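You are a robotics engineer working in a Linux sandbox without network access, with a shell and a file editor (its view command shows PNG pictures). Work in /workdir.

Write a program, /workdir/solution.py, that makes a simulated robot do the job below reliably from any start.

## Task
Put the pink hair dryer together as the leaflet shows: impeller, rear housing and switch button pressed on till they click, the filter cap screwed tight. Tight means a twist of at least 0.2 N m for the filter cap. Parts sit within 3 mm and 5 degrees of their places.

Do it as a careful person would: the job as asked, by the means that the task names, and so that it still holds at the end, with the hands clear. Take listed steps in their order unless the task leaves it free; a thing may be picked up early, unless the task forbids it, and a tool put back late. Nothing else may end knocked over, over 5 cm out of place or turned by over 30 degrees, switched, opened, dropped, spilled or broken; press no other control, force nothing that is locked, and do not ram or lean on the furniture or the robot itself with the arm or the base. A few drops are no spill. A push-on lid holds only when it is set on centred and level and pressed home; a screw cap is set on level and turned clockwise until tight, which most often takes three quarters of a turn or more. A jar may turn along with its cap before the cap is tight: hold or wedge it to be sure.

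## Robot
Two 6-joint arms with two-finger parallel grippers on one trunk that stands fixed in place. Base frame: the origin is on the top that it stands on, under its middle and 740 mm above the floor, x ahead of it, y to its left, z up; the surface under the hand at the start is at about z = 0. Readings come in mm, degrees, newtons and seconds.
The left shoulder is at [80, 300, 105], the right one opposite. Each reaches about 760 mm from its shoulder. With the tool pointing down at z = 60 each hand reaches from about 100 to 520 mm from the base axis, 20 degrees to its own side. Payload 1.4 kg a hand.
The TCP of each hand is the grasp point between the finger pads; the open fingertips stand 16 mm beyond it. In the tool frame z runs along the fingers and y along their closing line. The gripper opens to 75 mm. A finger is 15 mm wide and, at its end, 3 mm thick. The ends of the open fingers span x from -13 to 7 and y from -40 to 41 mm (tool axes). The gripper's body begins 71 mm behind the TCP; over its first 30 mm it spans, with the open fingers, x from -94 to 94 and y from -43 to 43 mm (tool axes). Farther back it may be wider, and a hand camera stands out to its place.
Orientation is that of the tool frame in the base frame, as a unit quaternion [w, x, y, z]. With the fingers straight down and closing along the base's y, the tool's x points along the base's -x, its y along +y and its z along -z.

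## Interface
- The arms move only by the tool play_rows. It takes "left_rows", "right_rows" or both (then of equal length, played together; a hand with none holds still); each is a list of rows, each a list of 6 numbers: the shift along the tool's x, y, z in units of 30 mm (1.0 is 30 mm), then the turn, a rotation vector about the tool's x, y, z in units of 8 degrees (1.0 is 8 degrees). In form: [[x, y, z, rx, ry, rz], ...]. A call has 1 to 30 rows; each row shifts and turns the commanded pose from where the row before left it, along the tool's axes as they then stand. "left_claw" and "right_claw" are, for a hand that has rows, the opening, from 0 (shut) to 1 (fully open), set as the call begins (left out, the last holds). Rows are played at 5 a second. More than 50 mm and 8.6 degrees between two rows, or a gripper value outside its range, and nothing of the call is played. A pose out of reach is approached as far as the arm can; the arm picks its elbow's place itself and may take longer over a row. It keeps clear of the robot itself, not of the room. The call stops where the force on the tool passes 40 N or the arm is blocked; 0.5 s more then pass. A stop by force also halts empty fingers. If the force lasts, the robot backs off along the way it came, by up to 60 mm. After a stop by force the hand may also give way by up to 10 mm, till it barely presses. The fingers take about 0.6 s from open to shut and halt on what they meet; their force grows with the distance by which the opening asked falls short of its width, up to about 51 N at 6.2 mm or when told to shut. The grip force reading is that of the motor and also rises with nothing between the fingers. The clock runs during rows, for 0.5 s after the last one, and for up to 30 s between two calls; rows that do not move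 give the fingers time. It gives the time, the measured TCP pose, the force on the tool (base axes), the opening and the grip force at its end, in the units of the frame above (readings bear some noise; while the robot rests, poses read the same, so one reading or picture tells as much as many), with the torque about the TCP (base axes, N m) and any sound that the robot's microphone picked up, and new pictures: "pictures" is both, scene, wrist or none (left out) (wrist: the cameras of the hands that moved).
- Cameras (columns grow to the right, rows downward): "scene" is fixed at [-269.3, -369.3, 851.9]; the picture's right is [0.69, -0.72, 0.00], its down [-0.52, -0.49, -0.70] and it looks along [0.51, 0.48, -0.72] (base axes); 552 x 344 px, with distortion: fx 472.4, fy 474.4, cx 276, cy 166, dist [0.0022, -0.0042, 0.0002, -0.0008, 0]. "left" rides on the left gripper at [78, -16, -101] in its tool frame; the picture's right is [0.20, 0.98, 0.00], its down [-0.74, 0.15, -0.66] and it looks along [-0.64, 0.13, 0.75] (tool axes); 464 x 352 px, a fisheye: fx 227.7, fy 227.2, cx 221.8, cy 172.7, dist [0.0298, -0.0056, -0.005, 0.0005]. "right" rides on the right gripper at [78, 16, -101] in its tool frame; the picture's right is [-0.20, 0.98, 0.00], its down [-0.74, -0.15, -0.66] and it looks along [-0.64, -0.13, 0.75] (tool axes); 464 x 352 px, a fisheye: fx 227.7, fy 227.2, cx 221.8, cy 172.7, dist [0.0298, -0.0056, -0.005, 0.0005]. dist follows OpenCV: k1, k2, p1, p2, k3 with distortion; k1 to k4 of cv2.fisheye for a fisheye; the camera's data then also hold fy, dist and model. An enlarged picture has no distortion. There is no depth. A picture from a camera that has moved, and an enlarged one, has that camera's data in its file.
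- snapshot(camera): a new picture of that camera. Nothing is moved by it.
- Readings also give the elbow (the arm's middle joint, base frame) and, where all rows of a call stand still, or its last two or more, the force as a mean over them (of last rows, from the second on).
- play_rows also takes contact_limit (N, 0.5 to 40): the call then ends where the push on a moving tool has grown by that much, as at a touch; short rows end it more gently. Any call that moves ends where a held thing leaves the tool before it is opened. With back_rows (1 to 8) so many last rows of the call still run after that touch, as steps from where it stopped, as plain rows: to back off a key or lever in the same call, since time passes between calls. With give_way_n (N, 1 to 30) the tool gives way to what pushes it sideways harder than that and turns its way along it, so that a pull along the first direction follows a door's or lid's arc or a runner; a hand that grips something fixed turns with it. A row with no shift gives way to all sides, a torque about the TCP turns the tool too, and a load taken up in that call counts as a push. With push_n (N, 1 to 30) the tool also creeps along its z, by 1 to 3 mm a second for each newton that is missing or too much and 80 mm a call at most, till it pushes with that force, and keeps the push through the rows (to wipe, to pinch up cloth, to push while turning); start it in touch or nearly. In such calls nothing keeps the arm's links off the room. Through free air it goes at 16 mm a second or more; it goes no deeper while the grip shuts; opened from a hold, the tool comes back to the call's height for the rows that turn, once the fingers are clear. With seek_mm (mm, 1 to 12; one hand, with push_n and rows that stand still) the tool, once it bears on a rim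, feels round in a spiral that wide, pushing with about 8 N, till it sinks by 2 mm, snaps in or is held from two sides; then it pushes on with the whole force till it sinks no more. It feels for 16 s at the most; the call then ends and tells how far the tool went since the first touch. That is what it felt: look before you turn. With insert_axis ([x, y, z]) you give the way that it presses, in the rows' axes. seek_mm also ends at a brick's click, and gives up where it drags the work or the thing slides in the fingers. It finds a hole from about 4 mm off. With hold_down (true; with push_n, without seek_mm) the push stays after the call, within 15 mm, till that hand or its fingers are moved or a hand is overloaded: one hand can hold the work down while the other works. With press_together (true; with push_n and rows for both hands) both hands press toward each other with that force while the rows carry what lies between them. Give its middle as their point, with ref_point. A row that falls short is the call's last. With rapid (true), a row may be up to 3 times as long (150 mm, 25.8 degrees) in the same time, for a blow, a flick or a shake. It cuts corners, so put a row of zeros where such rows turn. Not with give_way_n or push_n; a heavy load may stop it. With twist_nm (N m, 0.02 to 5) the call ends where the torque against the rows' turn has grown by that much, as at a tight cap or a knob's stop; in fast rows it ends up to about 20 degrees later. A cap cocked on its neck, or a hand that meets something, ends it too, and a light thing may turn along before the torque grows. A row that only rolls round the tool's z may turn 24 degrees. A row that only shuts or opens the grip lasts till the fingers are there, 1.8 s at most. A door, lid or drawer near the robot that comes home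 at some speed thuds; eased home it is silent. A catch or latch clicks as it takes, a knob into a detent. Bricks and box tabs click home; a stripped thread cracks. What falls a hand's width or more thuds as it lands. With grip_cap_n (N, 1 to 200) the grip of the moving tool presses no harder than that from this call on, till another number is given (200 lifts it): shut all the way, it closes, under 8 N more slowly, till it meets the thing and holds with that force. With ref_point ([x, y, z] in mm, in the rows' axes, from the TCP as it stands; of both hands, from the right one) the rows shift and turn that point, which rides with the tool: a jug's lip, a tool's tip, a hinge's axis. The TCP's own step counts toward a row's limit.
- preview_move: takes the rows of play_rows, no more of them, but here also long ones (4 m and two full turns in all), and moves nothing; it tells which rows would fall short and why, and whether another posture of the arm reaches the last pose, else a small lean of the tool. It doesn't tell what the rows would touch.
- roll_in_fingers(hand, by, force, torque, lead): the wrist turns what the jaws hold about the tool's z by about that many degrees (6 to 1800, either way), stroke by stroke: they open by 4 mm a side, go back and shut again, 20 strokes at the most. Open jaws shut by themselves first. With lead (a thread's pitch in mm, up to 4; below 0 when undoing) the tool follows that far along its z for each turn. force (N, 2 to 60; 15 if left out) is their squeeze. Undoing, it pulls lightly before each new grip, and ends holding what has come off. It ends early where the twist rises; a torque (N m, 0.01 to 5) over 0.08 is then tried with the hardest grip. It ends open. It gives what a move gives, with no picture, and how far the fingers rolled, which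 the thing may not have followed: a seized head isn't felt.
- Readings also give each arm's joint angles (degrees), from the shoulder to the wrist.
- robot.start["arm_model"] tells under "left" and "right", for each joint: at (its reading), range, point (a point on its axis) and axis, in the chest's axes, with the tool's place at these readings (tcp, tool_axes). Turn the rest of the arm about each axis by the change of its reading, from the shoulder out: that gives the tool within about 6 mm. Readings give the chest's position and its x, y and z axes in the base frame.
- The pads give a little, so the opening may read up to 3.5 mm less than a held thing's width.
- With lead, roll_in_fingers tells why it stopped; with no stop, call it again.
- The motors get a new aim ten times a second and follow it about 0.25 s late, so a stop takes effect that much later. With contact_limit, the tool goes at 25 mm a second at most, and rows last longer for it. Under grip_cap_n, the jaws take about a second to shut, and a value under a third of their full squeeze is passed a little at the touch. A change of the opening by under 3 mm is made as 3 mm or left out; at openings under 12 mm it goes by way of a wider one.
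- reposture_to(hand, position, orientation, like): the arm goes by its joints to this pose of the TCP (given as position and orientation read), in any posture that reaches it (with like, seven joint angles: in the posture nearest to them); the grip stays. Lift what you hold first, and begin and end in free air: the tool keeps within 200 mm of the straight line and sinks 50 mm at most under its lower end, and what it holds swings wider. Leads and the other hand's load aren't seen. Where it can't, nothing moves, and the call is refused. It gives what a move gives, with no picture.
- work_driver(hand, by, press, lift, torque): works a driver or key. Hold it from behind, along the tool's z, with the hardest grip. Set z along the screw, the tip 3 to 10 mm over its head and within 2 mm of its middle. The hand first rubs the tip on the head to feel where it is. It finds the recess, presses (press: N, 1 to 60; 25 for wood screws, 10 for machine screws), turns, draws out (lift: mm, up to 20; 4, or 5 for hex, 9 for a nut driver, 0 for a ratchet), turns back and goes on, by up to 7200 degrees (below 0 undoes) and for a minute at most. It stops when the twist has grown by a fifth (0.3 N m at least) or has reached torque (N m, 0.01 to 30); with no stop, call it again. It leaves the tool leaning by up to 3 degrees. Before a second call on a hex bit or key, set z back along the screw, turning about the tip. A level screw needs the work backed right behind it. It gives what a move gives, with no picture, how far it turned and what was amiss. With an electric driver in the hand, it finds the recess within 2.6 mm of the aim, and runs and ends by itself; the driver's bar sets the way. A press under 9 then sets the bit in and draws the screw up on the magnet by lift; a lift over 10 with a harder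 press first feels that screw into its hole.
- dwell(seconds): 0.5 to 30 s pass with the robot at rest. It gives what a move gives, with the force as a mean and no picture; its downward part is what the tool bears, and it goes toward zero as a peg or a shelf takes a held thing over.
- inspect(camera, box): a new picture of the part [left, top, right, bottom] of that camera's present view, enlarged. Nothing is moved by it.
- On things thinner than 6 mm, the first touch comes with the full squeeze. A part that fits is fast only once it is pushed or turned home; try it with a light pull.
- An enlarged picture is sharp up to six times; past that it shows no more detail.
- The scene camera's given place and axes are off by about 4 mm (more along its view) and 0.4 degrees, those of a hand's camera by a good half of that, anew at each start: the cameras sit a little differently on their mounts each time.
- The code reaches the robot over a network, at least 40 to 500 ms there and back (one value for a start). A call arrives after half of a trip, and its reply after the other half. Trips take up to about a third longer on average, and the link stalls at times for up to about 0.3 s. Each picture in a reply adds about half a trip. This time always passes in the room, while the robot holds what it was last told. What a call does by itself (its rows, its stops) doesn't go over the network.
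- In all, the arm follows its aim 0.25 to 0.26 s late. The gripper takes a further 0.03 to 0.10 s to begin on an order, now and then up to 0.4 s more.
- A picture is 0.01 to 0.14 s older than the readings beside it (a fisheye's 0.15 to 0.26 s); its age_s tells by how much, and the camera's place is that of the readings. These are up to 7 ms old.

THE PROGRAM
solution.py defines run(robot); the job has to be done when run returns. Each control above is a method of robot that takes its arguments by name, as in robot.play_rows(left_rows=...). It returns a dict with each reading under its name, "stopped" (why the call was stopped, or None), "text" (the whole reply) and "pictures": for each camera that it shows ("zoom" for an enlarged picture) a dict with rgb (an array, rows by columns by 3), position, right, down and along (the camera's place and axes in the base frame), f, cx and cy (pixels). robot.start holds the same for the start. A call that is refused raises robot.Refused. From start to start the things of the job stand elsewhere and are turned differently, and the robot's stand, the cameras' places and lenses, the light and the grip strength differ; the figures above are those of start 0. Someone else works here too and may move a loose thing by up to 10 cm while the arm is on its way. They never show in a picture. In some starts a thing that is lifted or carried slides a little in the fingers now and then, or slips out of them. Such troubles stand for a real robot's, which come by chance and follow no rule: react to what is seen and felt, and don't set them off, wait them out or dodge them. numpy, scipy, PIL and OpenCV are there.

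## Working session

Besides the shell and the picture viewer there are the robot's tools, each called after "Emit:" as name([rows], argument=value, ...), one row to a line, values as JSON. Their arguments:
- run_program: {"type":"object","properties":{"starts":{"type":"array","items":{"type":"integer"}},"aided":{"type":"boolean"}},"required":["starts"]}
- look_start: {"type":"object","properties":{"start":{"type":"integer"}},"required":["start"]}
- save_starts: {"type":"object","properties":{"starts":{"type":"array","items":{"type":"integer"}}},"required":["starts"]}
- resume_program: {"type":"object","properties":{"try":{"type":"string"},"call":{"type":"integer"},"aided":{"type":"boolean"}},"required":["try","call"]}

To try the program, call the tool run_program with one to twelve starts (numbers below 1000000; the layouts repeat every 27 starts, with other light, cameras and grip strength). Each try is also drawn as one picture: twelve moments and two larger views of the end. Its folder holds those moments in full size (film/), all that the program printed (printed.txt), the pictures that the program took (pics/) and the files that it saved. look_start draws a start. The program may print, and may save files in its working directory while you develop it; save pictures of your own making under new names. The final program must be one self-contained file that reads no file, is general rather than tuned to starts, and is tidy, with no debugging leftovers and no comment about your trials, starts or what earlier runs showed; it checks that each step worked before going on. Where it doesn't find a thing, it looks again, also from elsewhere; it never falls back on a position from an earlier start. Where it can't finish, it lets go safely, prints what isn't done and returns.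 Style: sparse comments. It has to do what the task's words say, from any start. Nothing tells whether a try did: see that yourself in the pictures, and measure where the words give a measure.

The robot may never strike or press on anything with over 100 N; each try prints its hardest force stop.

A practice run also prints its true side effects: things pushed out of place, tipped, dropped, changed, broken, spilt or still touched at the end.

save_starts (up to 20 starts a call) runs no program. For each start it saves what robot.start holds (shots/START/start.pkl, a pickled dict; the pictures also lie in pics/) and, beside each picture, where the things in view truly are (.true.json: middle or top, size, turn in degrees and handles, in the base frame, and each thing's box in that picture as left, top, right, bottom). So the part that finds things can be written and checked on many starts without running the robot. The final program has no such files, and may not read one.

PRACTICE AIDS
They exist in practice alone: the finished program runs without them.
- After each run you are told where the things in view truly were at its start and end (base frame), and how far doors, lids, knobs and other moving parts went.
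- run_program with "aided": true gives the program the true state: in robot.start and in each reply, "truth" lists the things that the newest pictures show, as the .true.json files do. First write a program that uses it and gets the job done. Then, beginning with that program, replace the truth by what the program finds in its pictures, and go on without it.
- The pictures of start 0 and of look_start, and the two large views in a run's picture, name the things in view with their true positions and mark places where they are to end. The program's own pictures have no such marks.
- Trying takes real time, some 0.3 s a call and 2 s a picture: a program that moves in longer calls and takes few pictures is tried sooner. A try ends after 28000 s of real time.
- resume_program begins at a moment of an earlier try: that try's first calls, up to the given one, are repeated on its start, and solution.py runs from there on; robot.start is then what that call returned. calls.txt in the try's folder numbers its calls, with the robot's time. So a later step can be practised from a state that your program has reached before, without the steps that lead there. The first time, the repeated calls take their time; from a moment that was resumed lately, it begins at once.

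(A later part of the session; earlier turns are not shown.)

```bash
cd /workdir && ls && cat build.sh && wc -l src/*.py
```

```text
__pycache__
build.sh
calib.py
col.pkl
data.py
ed.py
exp
lib.py
mkresume.py
mont.py
old
pics
poses.pkl
runs
sh.py
shots
solution.py
src
st.py
start0
t.py
t12.py
t13.py
t14.py
t15.py
t16.py
t17.py
t18.py
t19.py
t20.py
t21.py
t22.py
t23.py
t24.py
t25.py
t26.py
t27.py
t28.py
t29.py
t3.py
t30.py
t5.py
t6.py
v.py
view
vv.py
#!/bin/bash
# build.sh final -> the real program;  build.sh [extra.py ...] -> with the development harness
cd /workdir
if [ "$1" = final ]; then cat src/*.py | grep -v '#dbg$' > solution.py; else cat src/*.py exp/dev3.py "$@" > solution.py; fi
python -m py_compile solution.py && wc -l solution.py; python -m pyflakes solution.py 2>/dev/null | head
   155 src/a_base.py
   312 src/b_vision.py
   177 src/c_models.py
   164 src/d_world.py
   495 src/e_arm.py
   186 src/f_find.py
   198 src/g_plan.py
   120 src/h_search.py
   409 src/i_work.py
    67 src/z_job.py
  2283 total
```

```bash
cd /workdir && cat src/a_base.py src/b_vision.py
```

```text
import itertools
import math
from collections import namedtuple
from dataclasses import dataclass
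from functools import lru_cache

import numpy as np
import cv2
from scipy.spatial import ConvexHull
from scipy.spatial.distance import cdist
from scipy.spatial.transform import Rotation

UP = np.array([0.0, 0.0, 1.0])


def vec(*a):
    return np.array(a, float)


def norm(v):
    return math.sqrt(float(np.dot(v, v)))


def unit(v):
    return np.asarray(v, float) / (norm(v) + 1e-12)


def cross(a, b):
    return np.array([a[1] * b[2] - a[2] * b[1], a[2] * b[0] - a[0] * b[2], a[0] * b[1] - a[1] * b[0]])


def rot(v):
    return cv2.Rodrigues(np.asarray(v, float))[0]


def rotvec(R):
    return Rotation.from_matrix(R).as_rotvec()


def angle(a, b):
    return math.degrees(math.atan2(norm(cross(a, b)), float(np.dot(a, b))))


def swing(a, b):
    """The shortest turn that takes direction a to direction b."""
    c = cross(a, b)
    return rot(unit(c) * math.atan2(norm(c), float(np.dot(a, b))))


def pose(R=None, p=None):
    T = np.eye(4)
    if R is not None:
        T[:3, :3] = R
    if p is not None:
        T[:3, 3] = p
    return T


def inv(T):
    return pose(T[:3, :3].T, -T[:3, :3].T @ T[:3, 3])


def apply(T, p):
    return np.asarray(p) @ T[:3, :3].T + T[:3, 3]


def shifted(T, d):
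    return pose(T[:3, :3], T[:3, 3] + d)


def turned(T, point, axis, degrees):
    R = rot(unit(axis) * math.radians(degrees))
    return pose(R, point - R @ point) @ T


def gap(A, B):
    """Distance (mm) and angle (degrees) between two poses."""
    c = (np.trace(A[:3, :3].T @ B[:3, :3]) - 1) / 2
    return norm(A[:3, 3] - B[:3, 3]), math.degrees(math.acos(min(1.0, max(-1.0, c))))


def blend(A, B, s):
    R = A[:3, :3] @ rot(s * rotvec(A[:3, :3].T @ B[:3, :3]))
    return pose(R, A[:3, 3] + s * (B[:3, 3] - A[:3, 3]))


def tool_axes(azimuth, lean):
    """Fingers down, closing across the azimuth, their tips swung toward it by lean (degrees)."""
    return rot(UP * math.radians(azimuth)) @ rot(vec(0, math.radians(180 - lean), 0))


# ---------------------------------------------------------------- arm kinematics

LIMITS = np.array([[-148, 173], [-88, 118], [2, 175], [-88, 88], [2, 178], [-118, 118]], float)
UPPER, FORE, FORE_BEND = 264.0, math.hypot(245.0, 60.0), math.degrees(math.atan2(60.0, 245.0))
WRIST, HAND, CRANK = 74.0, 166.3, 44.0


def rot_y(deg):
    c, s = math.cos(math.radians(deg)), math.sin(math.radians(deg))
    return np.array([[c, 0, s], [0, 1, 0], [-s, 0, c]])


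def rot_z(deg):
    c, s = math.cos(math.radians(deg)), math.sin(math.radians(deg))
    return np.array([[c, -s, 0], [s, c, 0], [0, 0, 1]])


def forward(sign, q):
    """Tool pose, joint points and joint axes of the left (+1) or right (-1) arm."""
    base = vec(60, 300 * sign, 105)
    R1 = rot_z(-sign * q[0])
    shoulder = base + 20 * R1[:, 0]
    R2 = R1 @ rot_y(q[1])
    elbow = shoulder + UPPER * R2[:, 2]
    R3 = R2 @ rot_y(q[2] - 90)
    wrist = elbow + R3 @ vec(245, 0, 60)
    R4 = R3 @ rot_y(q[3])
    knuckle = wrist + WRIST * R4[:, 0]
    R5 = R4 @ rot_z(sign * (q[4] - 90))
    R6 = R5 @ rot_y(90) @ rot_z(-sign * q[5])
    T = pose(R6, knuckle + R6 @ vec(CRANK, 0, HAND))
    n = R1[:, 1]
    return T, np.array([base, shoulder, elbow, wrist, knuckle, knuckle]), np.array(
        [-sign * UP, n, n, n, sign * R4[:, 2], -sign * R6[:, 2]])


def inverse(sign, T):
    """Joint angles for a tool pose (elbow up), or None where the links are too short."""
    R = T[:3, :3]
    d = T[:3, 3] - R @ vec(CRANK, 0, HAND) - vec(60, 300 * sign, 105)
    az = math.degrees(math.atan2(d[1], d[0]))
    R1 = rot_z(az)
    z = R1.T @ R[:, 2]
    pitch = math.degrees(math.atan2(-z[2], z[0]))
    pitch += 360 * (pitch < -90)
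    yaw = math.degrees(math.asin(min(1.0, max(-1.0, z[1]))))
    r = math.hypot(d[0], d[1]) - 20 - WRIST * math.cos(math.radians(pitch))
    h = d[2] + WRIST * math.sin(math.radians(pitch))
    c = (r * r + h * h - UPPER ** 2 - FORE ** 2) / (2 * UPPER * FORE)
    if abs(c) > 1:
        return None
    bend = math.acos(c)
    q2 = math.degrees(math.atan2(r, h) - math.atan2(FORE * math.sin(bend), UPPER + FORE * c))
    q3 = math.degrees(bend) + FORE_BEND
    M = (R1 @ rot_y(pitch) @ rot_z(yaw) @ rot_y(90)).T @ R
    return vec(-sign * az, q2, q3, pitch - q2 - q3 + 90, 90 + sign * yaw,
               -sign * math.degrees(math.atan2(M[1, 0], M[0, 0])))


def slack(q, elbow=12):
    """How far (degrees) the joints are from their ends and from a stretched elbow."""
    if q is None:
        return -99.0
    return float(min((q - LIMITS[:, 0]).min(), (LIMITS[:, 1] - q).min(), q[2] - FORE_BEND - elbow))


# ---------------------------------------------------------------- fitting shapes to pictures

class Picture:
    """An undistorted picture; T is the camera's pose as far as it is known."""

    def __init__(self, data):
        self.rgb = np.ascontiguousarray(data["rgb"], np.uint8)
        self.h, self.w = self.rgb.shape[:2]
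        self.f, self.c = float(data["f"]), vec(data["cx"], data["cy"])
        U, _, V = np.linalg.svd(np.array([data["right"], data["down"], data["along"]]).T)
        self.read = pose(U @ V, data["position"])
        self.T = self.read.copy()
        self.blockers, self.source, self.shares = [], None, None
        self._smooth = {}

    @property
    def eye(self):
        return self.T[:3, 3]

    def project(self, P):
        X = (np.atleast_2d(P) - self.T[:3, 3]) @ self.T[:3, :3]
        return self.c + self.f * X[:, :2] / np.maximum(X[:, 2:], 1e-3), X

    def ray(self, uv):
        uv = np.atleast_2d(uv)
        return np.c_[(uv - self.c) / self.f, np.ones(len(uv))] @ self.T[:3, :3].T

    def on_level(self, uv, z):
        d = self.ray(uv)
        return self.eye + d * ((z - self.eye[2]) / np.minimum(d[:, 2], -1e-6))[:, None]

    def inside(self, uv, margin=0):
        return (uv.min(1) >= margin) & (uv[:, 0] <= self.w - 1 - margin) & (uv[:, 1] <= self.h - 1 - margin)

    def tones(self, sigma):
        """Log brightness and two log colour ratios, so that shade counts for little."""
        if sigma not in self._smooth:
            g = np.log(cv2.GaussianBlur(self.rgb.astype(np.float32), (0, 0), sigma) + 18)
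            r, gr, b = g[..., 0], g[..., 1], g[..., 2]
            self._smooth[sigma] = np.dstack([(r + gr + b) / 3, 1.5 * (r - gr), 1.2 * (b - (r + gr) / 2)])
        return self._smooth[sigma]


def lookup(image, uv):
    uv = np.asarray(uv, np.float32)
    flat = uv.reshape(len(uv), -1, 2)
    out = cv2.remap(image, flat[..., 0], flat[..., 1], cv2.INTER_LINEAR, borderMode=cv2.BORDER_REPLICATE)
    return out.reshape(uv.shape[:-1] + image.shape[2:])


class Hull:
    """A convex block given by its corners."""

    def __init__(self, corners):
        self.corners = np.array(corners, float)
        self.planes = np.unique(ConvexHull(self.corners).equations.round(5), axis=0)

    def entry(self, P, D):
        """Where the lines P + t D enter and leave the block."""
        a = P @ self.planes[:, :3].T + self.planes[:, 3]
        b = D @ self.planes[:, :3].T
        t = -a / np.where(np.abs(b) < 1e-9, 1e-9, b)
        return np.where(b < -1e-9, t, -1e9).max(1), np.where(b >= -1e-9, t, 1e9).min(1)

    def distance(self, P):
        return (P @ self.planes[:, :3].T + self.planes[:, 3]).max(-1)


def box(x0, x1, y0, y1, z0, z1):
    return Hull([(x, y, z) for x in (x0, x1) for y in (y0, y1) for z in (z0, z1)])


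class Shape:
    """Outlines (r, z, weight of the ring there, weight of the flank that follows) turned about z,
    with straight edges (from, to, weight) and blocks that hide what lies behind them."""

    def __init__(self, outlines=(), lines=(), blocks=()):
        self.rings = [v[:3] for o in outlines for v in o if v[2] > 0]
        self.cones = np.array([(*a[:2], *b[:2], a[3]) for o in outlines for a, b in zip(o, o[1:])]).reshape(-1, 5)
        self.lines = [(vec(*a), vec(*b), w) for a, b, w in lines]
        self.blocks = list(blocks)

    def hits(self, P, D):
        """For each line P + t D, all t at which it meets a surface (nan for none)."""
        out = [np.full((len(P), 1), np.nan)]
        if len(self.cones):
            r0, z0, r1, z1 = self.cones[:, :4].T
            flat = np.abs(z1 - z0) < 1e-3
            k = (r1 - r0) / np.where(flat, 1, z1 - z0)
            pp, pd, dd = ((u[:, :2] * v[:, :2]).sum(1)[:, None] for u, v in ((P, P), (P, D), (D, D)))
            pz, dz = P[:, 2:], np.where(np.abs(D[:, 2:]) < 1e-9, 1e-9, D[:, 2:])
            r = r0 + k * (pz - z0)
            a, b, c = dd - (k * dz) ** 2, pd - r * k * dz, pp - r * r
            with np.errstate(invalid="ignore", divide="ignore"):
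                root = np.sqrt(b * b - a * c)
                for t in ((-b - root) / a, (-b + root) / a):
                    z = pz + t * dz
                    out.append(np.where(~flat & ((z - z0) * (z - z1) <= 0), t, np.nan))
                t = (z0 - pz) / dz
                r = np.sqrt(np.maximum(pp + 2 * t * pd + t * t * dd, 0))
                out.append(np.where(flat & ((r - r0) * (r - r1) <= 0), t, np.nan))
        for block in self.blocks:
            a, b = block.entry(P, D)
            out += [np.where(a < b, t, np.nan)[:, None] for t in (a, b)]
        return np.hstack(out)

    def hides(self, P, eye, skin=0.8):
        D = eye - P
        far = np.linalg.norm(D, axis=1, keepdims=True)
        t = self.hits(P, D / far)
        return ((t > skin) & (t < far)).any(1)

    def edges(self, eye, step):
        """Points, tangents, weights and edge numbers of all edges seen from eye, hidden ones too."""
        parts = []
        for r, z, w in self.rings:
            n = int(min(120, max(14, 2 * math.pi * r / step)))
            a = (np.arange(n) + 0.5) * 2 * math.pi / n
            c, s = np.cos(a), np.sin(a)
            parts.append((np.c_[r * c, r * s, np.full(n, z)], np.c_[-s, c, 0 * c], w))
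        lines = list(self.lines)
        rho, az = math.hypot(eye[0], eye[1]), math.atan2(eye[1], eye[0])
        for r0, z0, r1, z1, w in self.cones:
            if w > 0:
                c = (r0 + (r1 - r0) * (eye[2] - z0) / (z1 - z0)) / max(rho, 1e-6)
                for side in (-1, 1) if abs(c) < 0.97 else ():
                    u = vec(math.cos(az + side * math.acos(c)), math.sin(az + side * math.acos(c)), 0)
                    lines.append(((r0 + 0.03) * u + z0 * UP, (r1 + 0.03) * u + z1 * UP, w))
        for a, b, w in lines:
            n = int(min(70, max(2, norm(b - a) / step)))
            parts.append((a + np.outer((np.arange(n) + 0.5) / n, b - a), np.tile(unit(b - a), (n, 1)), w))
        return (np.vstack([p[0] for p in parts]), np.vstack([p[1] for p in parts]),
                np.concatenate([np.full(len(p[0]), float(p[2])) for p in parts]),
                np.concatenate([np.full(len(p[0]), i) for i, p in enumerate(parts)]))


class Balls:
    """Rows of x, y, z, r that hide what lies behind them."""

    def __init__(self, balls):
        self.centres, self.radii = balls[:, :3], balls[:, 3]

    def hides(self, P, eye):
        D, C = P - eye, self.centres - eye
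        dots, far = D @ C.T, (D * D).sum(1)[:, None]
        t = np.clip(dots / far, 0, 1)
        return ((C * C).sum(1) - 2 * t * dots + t * t * far < self.radii ** 2).any(1)


def unblocked(P, eye, blockers):
    ok = np.ones(len(P), bool)
    for shape, T in blockers:
        Ti = inv(T)
        ok &= ~shape.hides(apply(Ti, P), apply(Ti, eye))
    return ok


class Trace:
    """The visible edges of some placed shapes in a picture, and how they move with a small
    shift and turn about a pivot."""

    def __init__(self, pic, placed, pivot, spacing=7.0):
        cols = []
        for k, (shape, T) in enumerate(placed):
            eye = apply(inv(T), pic.eye)
            depth = max(60.0, float((T[:3, 3] - pic.eye) @ pic.T[:3, 2]))
            P, D, w, ids = shape.edges(eye, spacing * depth / pic.f)
            cols.append((apply(T, P), D @ T[:3, :3].T, w, ids + 1000 * k))
        P, D, w, ids = (np.concatenate(c) for c in zip(*cols))
        uv, X = pic.project(P)
        ok = pic.inside(uv, 3) & (X[:, 2] > 20)
        own = np.ones(len(P), bool)
        own[ok] = unblocked(P[ok], pic.eye, placed)
        self.possible = float(w[own].sum())
        ok &= own
        ok[ok] = unblocked(P[ok], pic.eye, [b for b in pic.blockers if all(b[0] is not s for s, _ in placed)])
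        self.pic, self.index = pic, np.flatnonzero(ok)
        self.P, self.uv, self.w, self.ids, X = P[ok], uv[ok], w[ok], ids[ok], X[ok]
        d = D[ok] @ pic.T[:3, :3]
        t = d[:, :2] - X[:, :2] * d[:, 2:] / X[:, 2:]
        length = np.linalg.norm(t, axis=1, keepdims=True)
        self.t = t / (length + 1e-9)
        self.w = self.w * np.minimum(1, length[:, 0] + 0.1)
        self.n = np.c_[-self.t[:, 1], self.t[:, 0]]
        g = np.c_[self.n, -(self.n * X[:, :2]).sum(1) / X[:, 2]] * (pic.f / X[:, 2:])
        self.g = g @ pic.T[:3, :3].T
        self.J = np.c_[self.g, np.cross(self.P - pivot, self.g)]

    def scan(self, reach, stride=1.0):
        """Edge strength (0 to 1) across each point, at self.s pixels from it."""
        sigma = 0.9 if stride < 1.5 else 1.6 if stride < 3 else 2.8
        m = int(math.ceil(reach / stride)) + 2
        s = np.arange(-m, m + 1) * stride
        side = np.arange(-2, 3) * 1.5
        uv = self.uv[:, None, None] + s[None, :, None, None] * self.n[:, None, None]
        uv = uv + side[None, None, :, None] * self.t[:, None, None]
        v = lookup(self.pic.tones(sigma), uv)
        self.across = v.mean(2)
        g = np.linalg.norm(self.across[:, 2:] - self.across[:, :-2], axis=2) / (2 * stride)
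        along = np.linalg.norm(v[:, 1:-1, 3:].mean(2) - v[:, 1:-1, :2].mean(2), axis=2) / 4.5
        g = np.maximum(g - 0.5 * along, 0) * (sigma + 0.6)
        a, b, c = g[:, :-2], g[:, 1:-1], g[:, 2:]
        peak = (b > a) & (b >= c)
        self.s = s[2:-2]
        self.at = self.s + stride * np.where(peak, 0.5 * (a - c) / np.minimum(a - 2 * b + c, -1e-9), 0)
        self.strength = np.where(peak, b * b / (b * b + 0.03 ** 2) * (0.75 + 0.25 * np.minimum(b / 0.25, 1)), 0)
        self.stride = stride
        return self

    def match(self, shift, sigma):
        """The likeliest edge for each point once it has moved by shift: its place and its worth."""
        p = self.strength * np.exp(-0.5 * ((self.at - shift[:, None]) / sigma) ** 2)
        k = p.argmax(1)
        rows = np.arange(len(k))
        return self.at[rows, k], p[rows, k]

    def table(self, sigma):
        """The worth of each place across each point."""
        m = int(math.ceil(2 * sigma / self.stride))
        padded = np.pad(self.strength, ((0, 0), (m, m)))
        n = self.strength.shape[1]
        return np.max([padded[:, m + k:m + k + n] * math.exp(-0.5 * (k * self.stride / sigma) ** 2)
                       for k in range(-m, m + 1)], axis=0).astype(np.float32)


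def twist(d, pivot):
    R = rot(d[3:])
    return pose(R, pivot + d[:3] - R @ pivot)


def untwist(M, pivot):
    return np.r_[apply(M, pivot) - pivot, rotvec(M[:3, :3])]


def spread(shift, turn, axes=None):
    """Covariance of a shift (mm) and a turn (degrees), given along the columns of axes."""
    C = np.diag(np.r_[np.broadcast_to(shift, 3), np.radians(np.broadcast_to(turn, 3))] ** 2.0)
    if axes is None:
        return C
    B = np.kron(np.eye(2), axes)
    return B @ C @ B.T


class Fit:
    """Moves placed shapes, all as one, onto the edges of some pictures.
    M is the motion found, score the share of their edges that the pictures bear out."""

    DRAWS = np.random.default_rng(0).normal(size=(1500, 6))

    def __init__(self, pics, placed, pivot, prior, start=None, scales=(1.0, 0.5, 0.25), spacing=7.0):
        self.pics, self.placed, self.pivot, self.spacing = pics, placed, np.array(pivot, float), spacing
        self.prior, self.M = prior, np.eye(4) if start is None else start
        self.score = self.seen = self.count = 0.0
        self.H = np.zeros((6, 6))
        self.search(scales)
        for sigmas in ((4, 3, 2.2), (2.2, 1.6, 1.2), (1.2, 1.0)):
            self.polish(sigmas)

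    def traces(self, spacing):
        placed = [(s, self.M @ T) for s, T in self.placed]
        out = [Trace(p, placed, apply(self.M, self.pivot), spacing) for p in self.pics]
        self.possible = sum(t.possible for t in out)
        return [t for t in out if len(t.w) > 3]

    def search(self, scales):
        root = np.linalg.cholesky(self.prior)
        for scale in scales:
            traces = self.traces(self.spacing * 1.5)
            if not traces:
                return
            wide = max(np.percentile(np.linalg.norm(t.J @ root, axis=1), 80) for t in traces) * scale
            if wide < 1.5:
                return
            reach = min(3 * wide + 3, 110)
            for t in traces:
                t.scan(reach, max(1.0, reach / 30))
            here = np.linalg.solve(root, untwist(self.M, self.pivot))
            best, size = np.zeros((1, 6)), 1.3 * scale
            for blur in (0.3, 0.17, 0.1):
                z = (best[:, None] + size * self.DRAWS.reshape(len(best), -1, 6)).reshape(-1, 6)
                z[:len(best)] = best
                worth = -0.004 * ((z + here) ** 2).sum(1)
                total = sum(t.w.sum() for t in traces)
                for t in traces:
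                    tab = t.table(max(1.2, blur * min(wide, 30)))
                    k = np.rint(((z @ root.T) @ t.J.T - t.s[0]) / t.stride).astype(int)
                    ok = (k >= 0) & (k < tab.shape[1])
                    worth += (tab[np.arange(len(t.w)), np.clip(k, 0, tab.shape[1] - 1)] * ok) @ t.w / total
                best, size = z[np.argsort(-worth)[:15]], size * 0.35
            self.M = twist(root @ best[0], apply(self.M, self.pivot)) @ self.M

    def polish(self, sigmas):
        self.last = traces = [t.scan(3 * sigmas[0] + 2) for t in self.traces(self.spacing)]
        if not traces:
            self.score = self.seen = self.count = 0.0
            return
        here, stiff, d = untwist(self.M, self.pivot), np.linalg.inv(self.prior), np.zeros(6)
        for sigma in np.repeat(sigmas, 2):
            H, b = np.zeros((6, 6)), np.zeros(6)
            for t in traces:
                t.found, t.worth = t.match(t.J @ d, sigma)
                w = t.w * t.worth / (0.15 + t.worth) * np.sqrt(t.worth) / (1.5 * sigma) ** 2
                H += t.J.T @ (t.J * w[:, None])
                b += t.J.T @ (w * t.found)
            d = np.linalg.solve(H + stiff, b - stiff @ here)
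        self.H = H
        self.M = twist(d, apply(self.M, self.pivot)) @ self.M
        self.count = sum(t.w.sum() for t in traces)
        self.score = sum(t.w @ t.worth for t in traces) / self.count
        self.seen = self.count / max(self.possible, 1e-6)
```

```bash
cd /workdir && ./build.sh && cat src/c_models.py src/d_world.py
```

```text
2372 solution.py


# ---------------------------------------------------------------- the things of the job

BOARD_TOP, BOARD_HALF, BARREL_TOP = 14.0, vec(275, 165), 82.0
BODY_ON_BOARD = pose(None, vec(-40, -15, BOARD_TOP))
LEAFLET_ON_BOARD = pose(None, vec(-6, 265, 0))
STEM_ON_BODY = pose(None, vec(85.5, 0, 0))


def board_shape():
    c = [BOARD_HALF * s for s in ((-1, -1), (1, -1), (1, 1), (-1, 1))]
    return Shape(lines=[((*c[i], BOARD_TOP), (*c[i - 1], BOARD_TOP), 1) for i in range(4)],
                 blocks=[box(-275, 275, -165, 165, 0, BOARD_TOP)])


def body_shape():
    cradle = [(37.8, 0, 0.5, 1), (37.8, 11.5, 1, 0), (27.4, 11.5, 0, 0)]
    barrel = [(27.4, 11.5, 0, 0.5), (32.2, 38, 0, 0.5), (34.5, 50.4, 0, 1), (34.5, 73, 1, 0), (30, 73, 0.5, 1),
              (30, 82, 1, 0), (25.85, 82, 1, 0), (25.85, 14, 0, 0)]
    handle = [((40, y, z), (143, y, z), 0.4) for y in (-14.5, 14.5) for z in (36.5, 58.3)]
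    return Shape([cradle, barrel], handle, [box(30, 149.5, -14.4, 14.4, 36.6, 58.2), box(104, 126, -24, 24, 0, 36)])


def heater_shape():
    lines = []
    for R in map(rot_z, (0, 90, 180, 270)):
        for y in (-1, 1):
            corners = [R @ vec(x, y, z) for x, z in ((2, 0), (22, 0), (22, 43), (8, 43))]
            lines += [(a, b, 0.5) for a, b in zip(corners, corners[1:])]
    return Shape([[(8, 43, 0.7, 1.5), (8, 57, 1.5, 0), (0, 57, 0, 0)]], lines,
                 [box(-22, 22, -1, 1, 0, 43), box(-1, 1, -22, 22, 0, 43)])


def impeller_shape():
    outline = [(9, 71.7, 10.5), (23.3, 81.9, 10.6), (25.5, 73.4, 9.3), (25.7, 61.6, 6.5), (25.3, 51.4, 4),
               (22.3, 43.7, 2.7), (16.5, 38.3, 0.6), (9, 41.6, 2.8)]
    lines, blades = [], []
    for k in range(7):
        v = np.array([rot_z(k * 360 / 7 + a) @ vec(r, 0, z) for r, a, z in outline])
        lines += [(a, b, 0.6) for a, b in zip(v, v[1:])]
        blades.append(Hull(v.mean(0) + 0.88 * (v - v.mean(0))))
    hub = [(0, 0, 0, 0), (9, 0, 0, 0), (9, 11, 0, 1.5), (9, 20.5, 1, 0), (7.5, 22, 1, 0), (0, 22, 0, 0)]
    return Shape([hub], lines, blades)


Grip = namedtuple("Grip", "height width shy", defaults=(0,))


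@dataclass(eq=False)
class Part:
    """A part in its own frame: z along its axis, from its underside."""
    name: str
    shape: Shape
    tubes: list             # (outer r, inner r, from z, to z) that fill its room
    paint: dict             # its materials, the main one first
    clarity: float          # the share of its edges that a picture usually bears out
    grips: list             # the first is for putting it in
    squeeze: float
    mouth: float            # heights of its underside in the body's frame: where it enters,
    release: float          # where the fingers' travel ends
    seat: float             # and where it belongs
    snaps: bool = False
    screws: bool = False
    snug: bool = False
    on_stem: bool = False
    hue: float = 0.6        # the share of its outline that should show its paint
    fold: int = 0           # its count of blades or plates
    lying: float = 90       # its tilt when it has fallen over
    reversible: bool = False
    T: np.ndarray = None
    state: str = "lost"     # or loose, held, set (on the dryer, but not yet fast), home
    last_seen: np.ndarray = None

    def __post_init__(self):
        self.radius, self.height = max(t[0] for t in self.tubes), max(t[3] for t in self.tubes)
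        self.size = math.hypot(self.radius, self.height / 2)
        self.colour = next(iter(self.paint))
        a = np.arange(12) * math.pi / 6
        self.corners = np.array([(r * math.cos(b), r * math.sin(b), z) for r, _, *ends in self.tubes for z in ends for b in a])

    @property
    def middle(self):
        return apply(self.T, UP * self.height / 2)

    @property
    def tilt(self):
        return angle(self.T[:3, 2], UP)

    def flipped(self, T):
        return T @ pose(rot_y(180), UP * self.height)

    def rest_at(self, T):
        self.T, self.state = self.flipped(T) if self.reversible and T[2, 2] < 0 else T, "loose"

    def lose(self):
        self.last_seen, self.T, self.state = self.middle, None, "lost"


def make_parts():
    """The parts in the leaflet's order."""
    liner = Shape([[(23, 0, 1, 0), (25.5, 0, 1, 1), (25.5, 60, 1, 0), (23, 60, 1, 0), (23, 0, 0, 0)]])
    motor = Shape([[(21, 0, 0, 0), (25.5, 0, 1, 1), (25.5, 11.3, 1, 0), (21, 11.3, 1, 0), (21, 0, 0, 0)],
                   [(0, 0, 0, 0), (12, 0, 0, 1), (12, 34.4, 1, 0), (10.5, 36, 1, 0), (2, 36, 0, 1), (2, 46, 1, 0),
                    (0, 46, 0, 0)]])
    housing = Shape([[(30.3, 0, 0, 0), (34.5, 0, 1, 1), (34.5, 16.5, 0, 1), (31.7, 51.8, 1, 1), (27.7, 62, 0, 0),
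                      (26, 62, 1, 1), (26, 76, 1, 0), (22, 76, 1, 0), (22, 66, 0, 0), (0, 66, 0, 0)]])
    lint = Shape([[(0, 0, 0, 0), (20.9, 0.2, 1, 1), (20.9, 15.8, 1, 0), (0, 15.8, 0, 0)]])
    cap = Shape([[(26.3, 0, 1, 0), (29.8, 0, 1, 1), (29.8, 20, 1, 0), (26.3, 20, 1, 0), (0, 20, 0, 0)]])
    button = Shape([[(0, 8, 0, 0), (3, 8, 0, 0), (3, 1.4, 1.5, 0), (4.4, 0, 0, 0), (9, 0, 1, 1), (9, 14, 1, 1),
                     (7, 16, 1, 0), (0, 16, 0, 0)]])
    return [
        Part("mica liner", liner, [(25.5, 23, 0, 60)], {"olive": 1, "black": 0.6}, 0.68,
             [Grip(54, 51), Grip(36, 51)], 25, 82, 41, 12, snug=True, reversible=True),
        Part("heater core", heater_shape(), [(22, 0, 0, 43), (8, 0, 43, 57)], {"olive": 1, "white": 0.7, "black": 0.3}, 0.65,
             [Grip(54, 16), Grip(26, 44)], 30, 72, 24, 12, hue=0.45, fold=4),
        Part("dryer motor", motor, [(25.5, 0, 0, 11.3), (12, 0, 11.3, 36), (2, 0, 36, 46)], {"black": 1, "white": 0.5}, 0.68,
             [Grip(27, 24), Grip(6, 51)], 40, 82, 72, 72, snug=True, lying=122),
        Part("dryer impeller", impeller_shape(), [(25.5, 0, 0, 11), (9, 0, 11, 22)], {"white": 1}, 0.5,
             [Grip(22, 18), Grip(5, 50)], 50, 118, 112, 108, snaps=True, fold=7, lying=143),
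        Part("rear housing", housing, [(34.5, 0, 0, 52), (31, 0, 52, 62), (26, 0, 62, 76)], {"pink": 1}, 0.66,
             [Grip(73, 52)], 50, 82, 74, 72, snaps=True, lying=93),
        Part("lint filter", lint, [(21, 0, 0, 16)], {"teal": 1}, 0.78,
             [Grip(17, 42), Grip(12, 42), Grip(8, 42)], 5, 148, 141, 137, reversible=True),
        Part("filter cap", cap, [(30, 0, 0, 20)], {"white": 1}, 0.82,
             [Grip(14, 60), Grip(8, 60)], 40, 148, 141, 138, screws=True),
        Part("switch button", button, [(9, 0, 0, 16)], {"black": 1}, 0.74,
             [Grip(13, 18), Grip(11, 18, 3.5), Grip(5, 18, 3.5)], 50, 68, 61, 60, snaps=True, on_stem=True)]


BOARD, BODY = board_shape(), body_shape()
STEM = Shape([[(3, 59.6, 1, 2), (3, 67.3, 1, 0), (2.3, 68, 1, 0), (0, 68, 0, 0)]])
LEAFLET = Shape(blocks=[Hull([(x, y, z) for x in (-222, 222) for y, z in ((-97, 0), (57, 267), (97, 0))])])
WALL = [box(-1500, 1500, 358, 900, -100, 1500), box(-1500, 1500, 342, 900, 150, 1500)]     # and what hangs on it
BODY_TUBES = [(38, 0, 0, 12), (34.5, 25.8, 12, 73), (30, 25.8, 73, 82)]
BODY_BLOCKS = [box(30, 150, -15, 15, 36, 60), box(103, 127, -25, 25, 0, 46)]

FINGER = [(16, -5, 0, 3), (8, -13, 0, 4.5), (0, -21, 0, 6), (-14, -34, 0.5, 9), (-28, -47, 2, 15),
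          (-45, -72, 3.5, 23), (-60, -100, 4.5, 30)]
PAD, TIP = vec(-1, 0, 10), vec(7, 0, 16)


def finger_corners(width, side, sections):
    """FINGER's sections are (z, x of the slanted edge, inner y, outer y); the straight edge is at x = 7."""
    return [(x, side * (width / 2 + y), z) for z, x0, y0, y1 in sections for x in (x0, 7) for y in (y0, y1)]


def finger_outline(width):
    """What the hand's own camera sees of the edges of its fingers."""
    lines = []
    for side in (-1, 1):
        v = [(x, side * (width / 2 + y), z) for x, y, z in (
            (6.3, 7.2, -11), (6.3, 2.4, 15.6), (5.3, 0.1, 16), (-5.3, -0.1, 14.9), (-27.7, 0.5, -10))]
        lines += zip(v, v[1:], (1, 3, 3, 1))
    return Shape(lines=lines)


@lru_cache(maxsize=None)
def hand_shape(width):
    blocks = [box(-100, 6, -43, 43, -87, -63)]
    for side in (-1, 1):
        blocks += [Hull(finger_corners(width, side, FINGER[:4])), Hull(finger_corners(width, side, FINGER[3:]))]
    return Shape(blocks=blocks)


@lru_cache(maxsize=None)
def hand_balls(width, sign):
    """Balls (x, y, z, r in the tool frame) that cover the hand."""
    balls = []
    for side in (-1, 1):
        for z, x0, y0, y1 in FINGER:
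            r = 0.05 * (16 - z)
            balls += [(x, side * (width / 2 + y), z, r) for x in np.linspace(x0, 7, 3 if z > -20 else 5) for y in (y0, y1)]
    balls += [(x, y, -76, 17) for x in (-92, -60, -30, -2) for y in (-36, 0, 36)]
    balls += [(-44, 0, z, 37) for z in (-110, -145, -180)]
    balls += [(86, -18 * sign, -112, 24), (52, -12 * sign, -120, 18), (18, 0, -124, 18)]
    return np.array(balls, float)


# ---------------------------------------------------------------- what is where

class Obstacles:
    """Signed distance to tubes (pose, outer r, inner r, from z, to z), convex blocks and balls."""

    def __init__(self, tubes, blocks, balls):
        self.axis = np.array([t[0][:3, 2] for t in tubes])
        self.centre = np.array([apply(t[0], UP * (t[3] + t[4]) / 2) for t in tubes])
        self.outer, self.inner, self.half = np.array([(t[1], t[2] or -99, (t[4] - t[3]) / 2) for t in tubes]).T
        self.blocks = [(block, inv(T)) for block, T in blocks]
        self.balls = balls

    def room(self, P, blocks=None, depth=0):
        d = P[:, None] - self.centre
        t = (d * self.axis).sum(2)
        rho = np.sqrt(np.maximum((d * d).sum(2) - t * t, 0))
        a, b = np.abs(t) - self.half, np.maximum(rho - self.outer, self.inner - rho)
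        room = (np.hypot(np.maximum(a, 0), np.maximum(b, 0)) + np.minimum(np.maximum(a, b), 0)).min(1)
        room = np.minimum(room, P[:, 2] + depth)
        for block, T in blocks or self.blocks:
            room = np.minimum(room, block.distance(apply(T, P)))
        if len(self.balls):
            room = np.minimum(room, (cdist(P, self.balls[:, :3]) - self.balls[:, 3]).min(1))
        return room

    def room_across(self, P):
        """Like room, but the surfaces that things stand on don't count."""
        return self.room(P, self.blocks[1:], 999)

    def clearance(self, balls):
        return float((self.room(balls[:, :3]) - balls[:, 3]).min())


def moved_balls(T, balls):
    return np.c_[apply(T, balls[:, :3]), balls[:, 3]]


def ball_gap(A, B):
    return float((cdist(A[:, :3], B[:, :3]) - A[:, 3:] - B[:, 3]).min())


STAND_BALLS = np.array([(0, 0, 20, 62)] + [(-110, y, 645, 50) for y in (-45, 0, 45)] + [
    (-0.3 * h, 0, 60 + h, 34) for h in range(0, 560, 28)] + [(60, y, z, 55) for y in (-300, 300) for z in (40, 110, 170)], float)


class World:
    STAND = [(np.eye(4), 52, 0, 0, 50), (np.eye(4), 45, 0, 50, 110), (pose(rot_y(-16.7), vec(0, 0, 60)), 34, 0, 0, 560),
             (pose(None, vec(-110, 0, 590)), 110, 0, 0, 110)] + [
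        (pose(None, vec(60, y, 0)), 45, 0, 0, 130) for y in (-300, 300)]
    PLATES = [box(22, 98, y - 103, y + 103, 0, 16) for y in (-300, 300)]

    def __init__(self):
        self.parts = make_parts()
        self.board = self.body = self.leaflet = None
        self.arms, self.heard = [], ""

    def set_board(self, T):
        self.board, self.body, self.leaflet = T, T @ BODY_ON_BOARD, T @ LEAFLET_ON_BOARD

    @property
    def stand(self):
        """All places are reckoned from the board as first seen; this is where the arms then find their stand."""
        left, right = (arm.x[arm.BASE] for arm in self.arms)
        return twist(np.r_[(left + right)[:2] / 2, 0, 0, 0, (right[0] - left[0]) / 600], vec(60, 0, 0))

    def part(self, name):
        return next(p for p in self.parts if p.name == name)

    def home(self, part, height=None):
        """The pose of a part at its place, or on the way there with its underside at this height."""
        T = self.body @ STEM_ON_BODY if part.on_stem else self.body
        return shifted(T, UP * (part.seat if height is None else height))

    def headroom(self, part):
        """The height over which a part can be brought in from the side."""
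        return part.mouth if part.on_stem else max([BARREL_TOP] + [p.seat + p.height for p in self.parts if p.state == "home"])

    def dryer(self):
        return [(BODY, self.body), (STEM, self.body @ STEM_ON_BODY)] + [
            (p.shape, p.T) for p in self.parts if p.state == "home"]

    def mates(self, part):
        """The shapes of a part and of what it goes on or into."""
        return [part.shape] + ([STEM] if part.on_stem else [shape for shape, _ in self.dryer()])

    def landmarks(self):
        return [(BOARD, self.board)] + self.dryer()

    def blockers(self):
        """All that may hide something in a picture."""
        if self.board is None:
            return []
        return self.landmarks() + [(LEAFLET, self.leaflet)] + [
            (p.shape, p.T) for p in self.parts if p.T is not None and p.state != "home"]

    def obstacles(self, arm=None, skip=(), parked=False):
        stand = self.stand
        tubes, blocks = [(stand @ T, *sizes) for T, *sizes in self.STAND], [(plate, stand) for plate in self.PLATES]
        if self.board is not None:
            tubes += [(self.body, *t) for t in BODY_TUBES] + [(self.body @ STEM_ON_BODY, 3, 0, 59, 68)]
            blocks = [(BOARD.blocks[0], self.board), (LEAFLET.blocks[0], self.leaflet)] + blocks
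            blocks += [(b, self.board) for b in WALL] + [(b, self.body) for b in BODY_BLOCKS]
        for p in self.parts:
            if p.T is not None and p.state != "held" and p not in skip:
                tubes += [(p.T, r, inner * (p.state == "home"), z0, z1) for r, inner, z0, z1 in p.tubes]
        others = [a.balls(a.parks[-1] if parked else a.q, coarse=True) for a in self.arms if arm is not None and a is not arm]
        return Obstacles(tubes, blocks, np.vstack(others) if others else [])

    def hover(self, part, T):
        """How far a part in some pose floats over the board and the table, or is sunk in them."""
        P = apply(T, part.corners)
        return abs(min(P[:, 2].min(), BOARD.blocks[0].distance(apply(inv(self.board), P)).min()))

    def level(self, p):
        """Height of the surface under a point."""
        return BOARD_TOP if (np.abs(apply(inv(self.board), p)[:2]) < BOARD_HALF).all() else 0.0


def board_marks():
    """Points in the board's frame: pairs on and off its free edges, on the leaflet and on the dryer body."""
    rim = [(x, -165, 0, -1) for x in np.linspace(-250, 250, 14)]
    rim += [(275 * s, y, s, 0) for s in (-1, 1) for y in np.linspace(-140, 140, 9)]
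    rim = np.array(rim)
    inner, outer = (np.c_[rim[:, :2] + d * rim[:, 2:], np.full(len(rim), z)] for d, z in ((-20, BOARD_TOP), (26, 0)))
    paper = [apply(LEAFLET_ON_BOARD, vec(x, -97 + 0.577 * z, z)) for x in np.linspace(-185, 185, 6) for z in (45, 140, 235)]
    pink = [apply(BODY_ON_BOARD, vec(x, 0, 50)) for x in (-20, 0, 20, 50, 75, 100, 125)]
    return inner, outer, np.array(paper), np.array(pink)


def board_likeness(pic, poses):
    """How well the colours of a picture suit each of many board poses (an array of them)."""
    tones, to_camera = pic.tones(1.6), inv(pic.T) @ poses

    def colours(P):
        X = P @ to_camera[:, :3, :3].transpose(0, 2, 1) + to_camera[:, None, :3, 3]
        uv = pic.c + pic.f * X[..., :2] / np.maximum(X[..., 2:], 1e-3)
        seen = (X[..., 2] > 20) & (uv > 0).all(2) & (uv < (pic.w, pic.h)).all(2)
        return np.moveaxis(lookup(tones, np.clip(uv, -1, 2000)), 2, 0), seen

    (a, seen_a), (b, seen_b), (paper, seen_paper), (pink, seen_pink) = map(colours, board_marks())
    wood = seen_a & seen_b & (a[2] < -0.2) & (b[2] < -0.2) & (a[1] > 0) & (b[1] > 0)
    score = (wood * np.clip((b[1] - a[1]) / 0.15, -1, 1)).sum(1)
    score += 0.5 * (seen_paper * np.where(paper[2] < -0.3, -1, paper[0] > 4.6)).sum(1)
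    return score + 1.5 * (seen_pink & (pink[1] > 0.35) & (pink[2] > -0.15)).sum(1)


def many_twists(d, pivot):
    T = np.tile(np.eye(4), (len(d), 1, 1))
    T[:, :3, :3] = Rotation.from_rotvec(d[:, 3:]).as_matrix()
    T[:, :3, 3] = pivot + d[:, :3] - T[:, :3, :3] @ pivot
    return T


def rough_motion(pic, board, pivot, prior):
    """The motion of the board, within a wide prior, that best suits the colours of a picture."""
    root, rng = np.linalg.cholesky(prior), np.random.default_rng(1)
    best, size = np.zeros((1, 6)), 1.4
    for _ in range(4):
        z = (best[:, None] + size * rng.normal(size=(len(best), 6000 // len(best), 6))).reshape(-1, 6)
        worth = board_likeness(pic, many_twists(z @ root.T, pivot) @ board) - 0.15 * (z * z).sum(1)
        best, size = z[np.argsort(-worth)[:60]], size * 0.45
    return twist(root @ best.mean(0), pivot)
```

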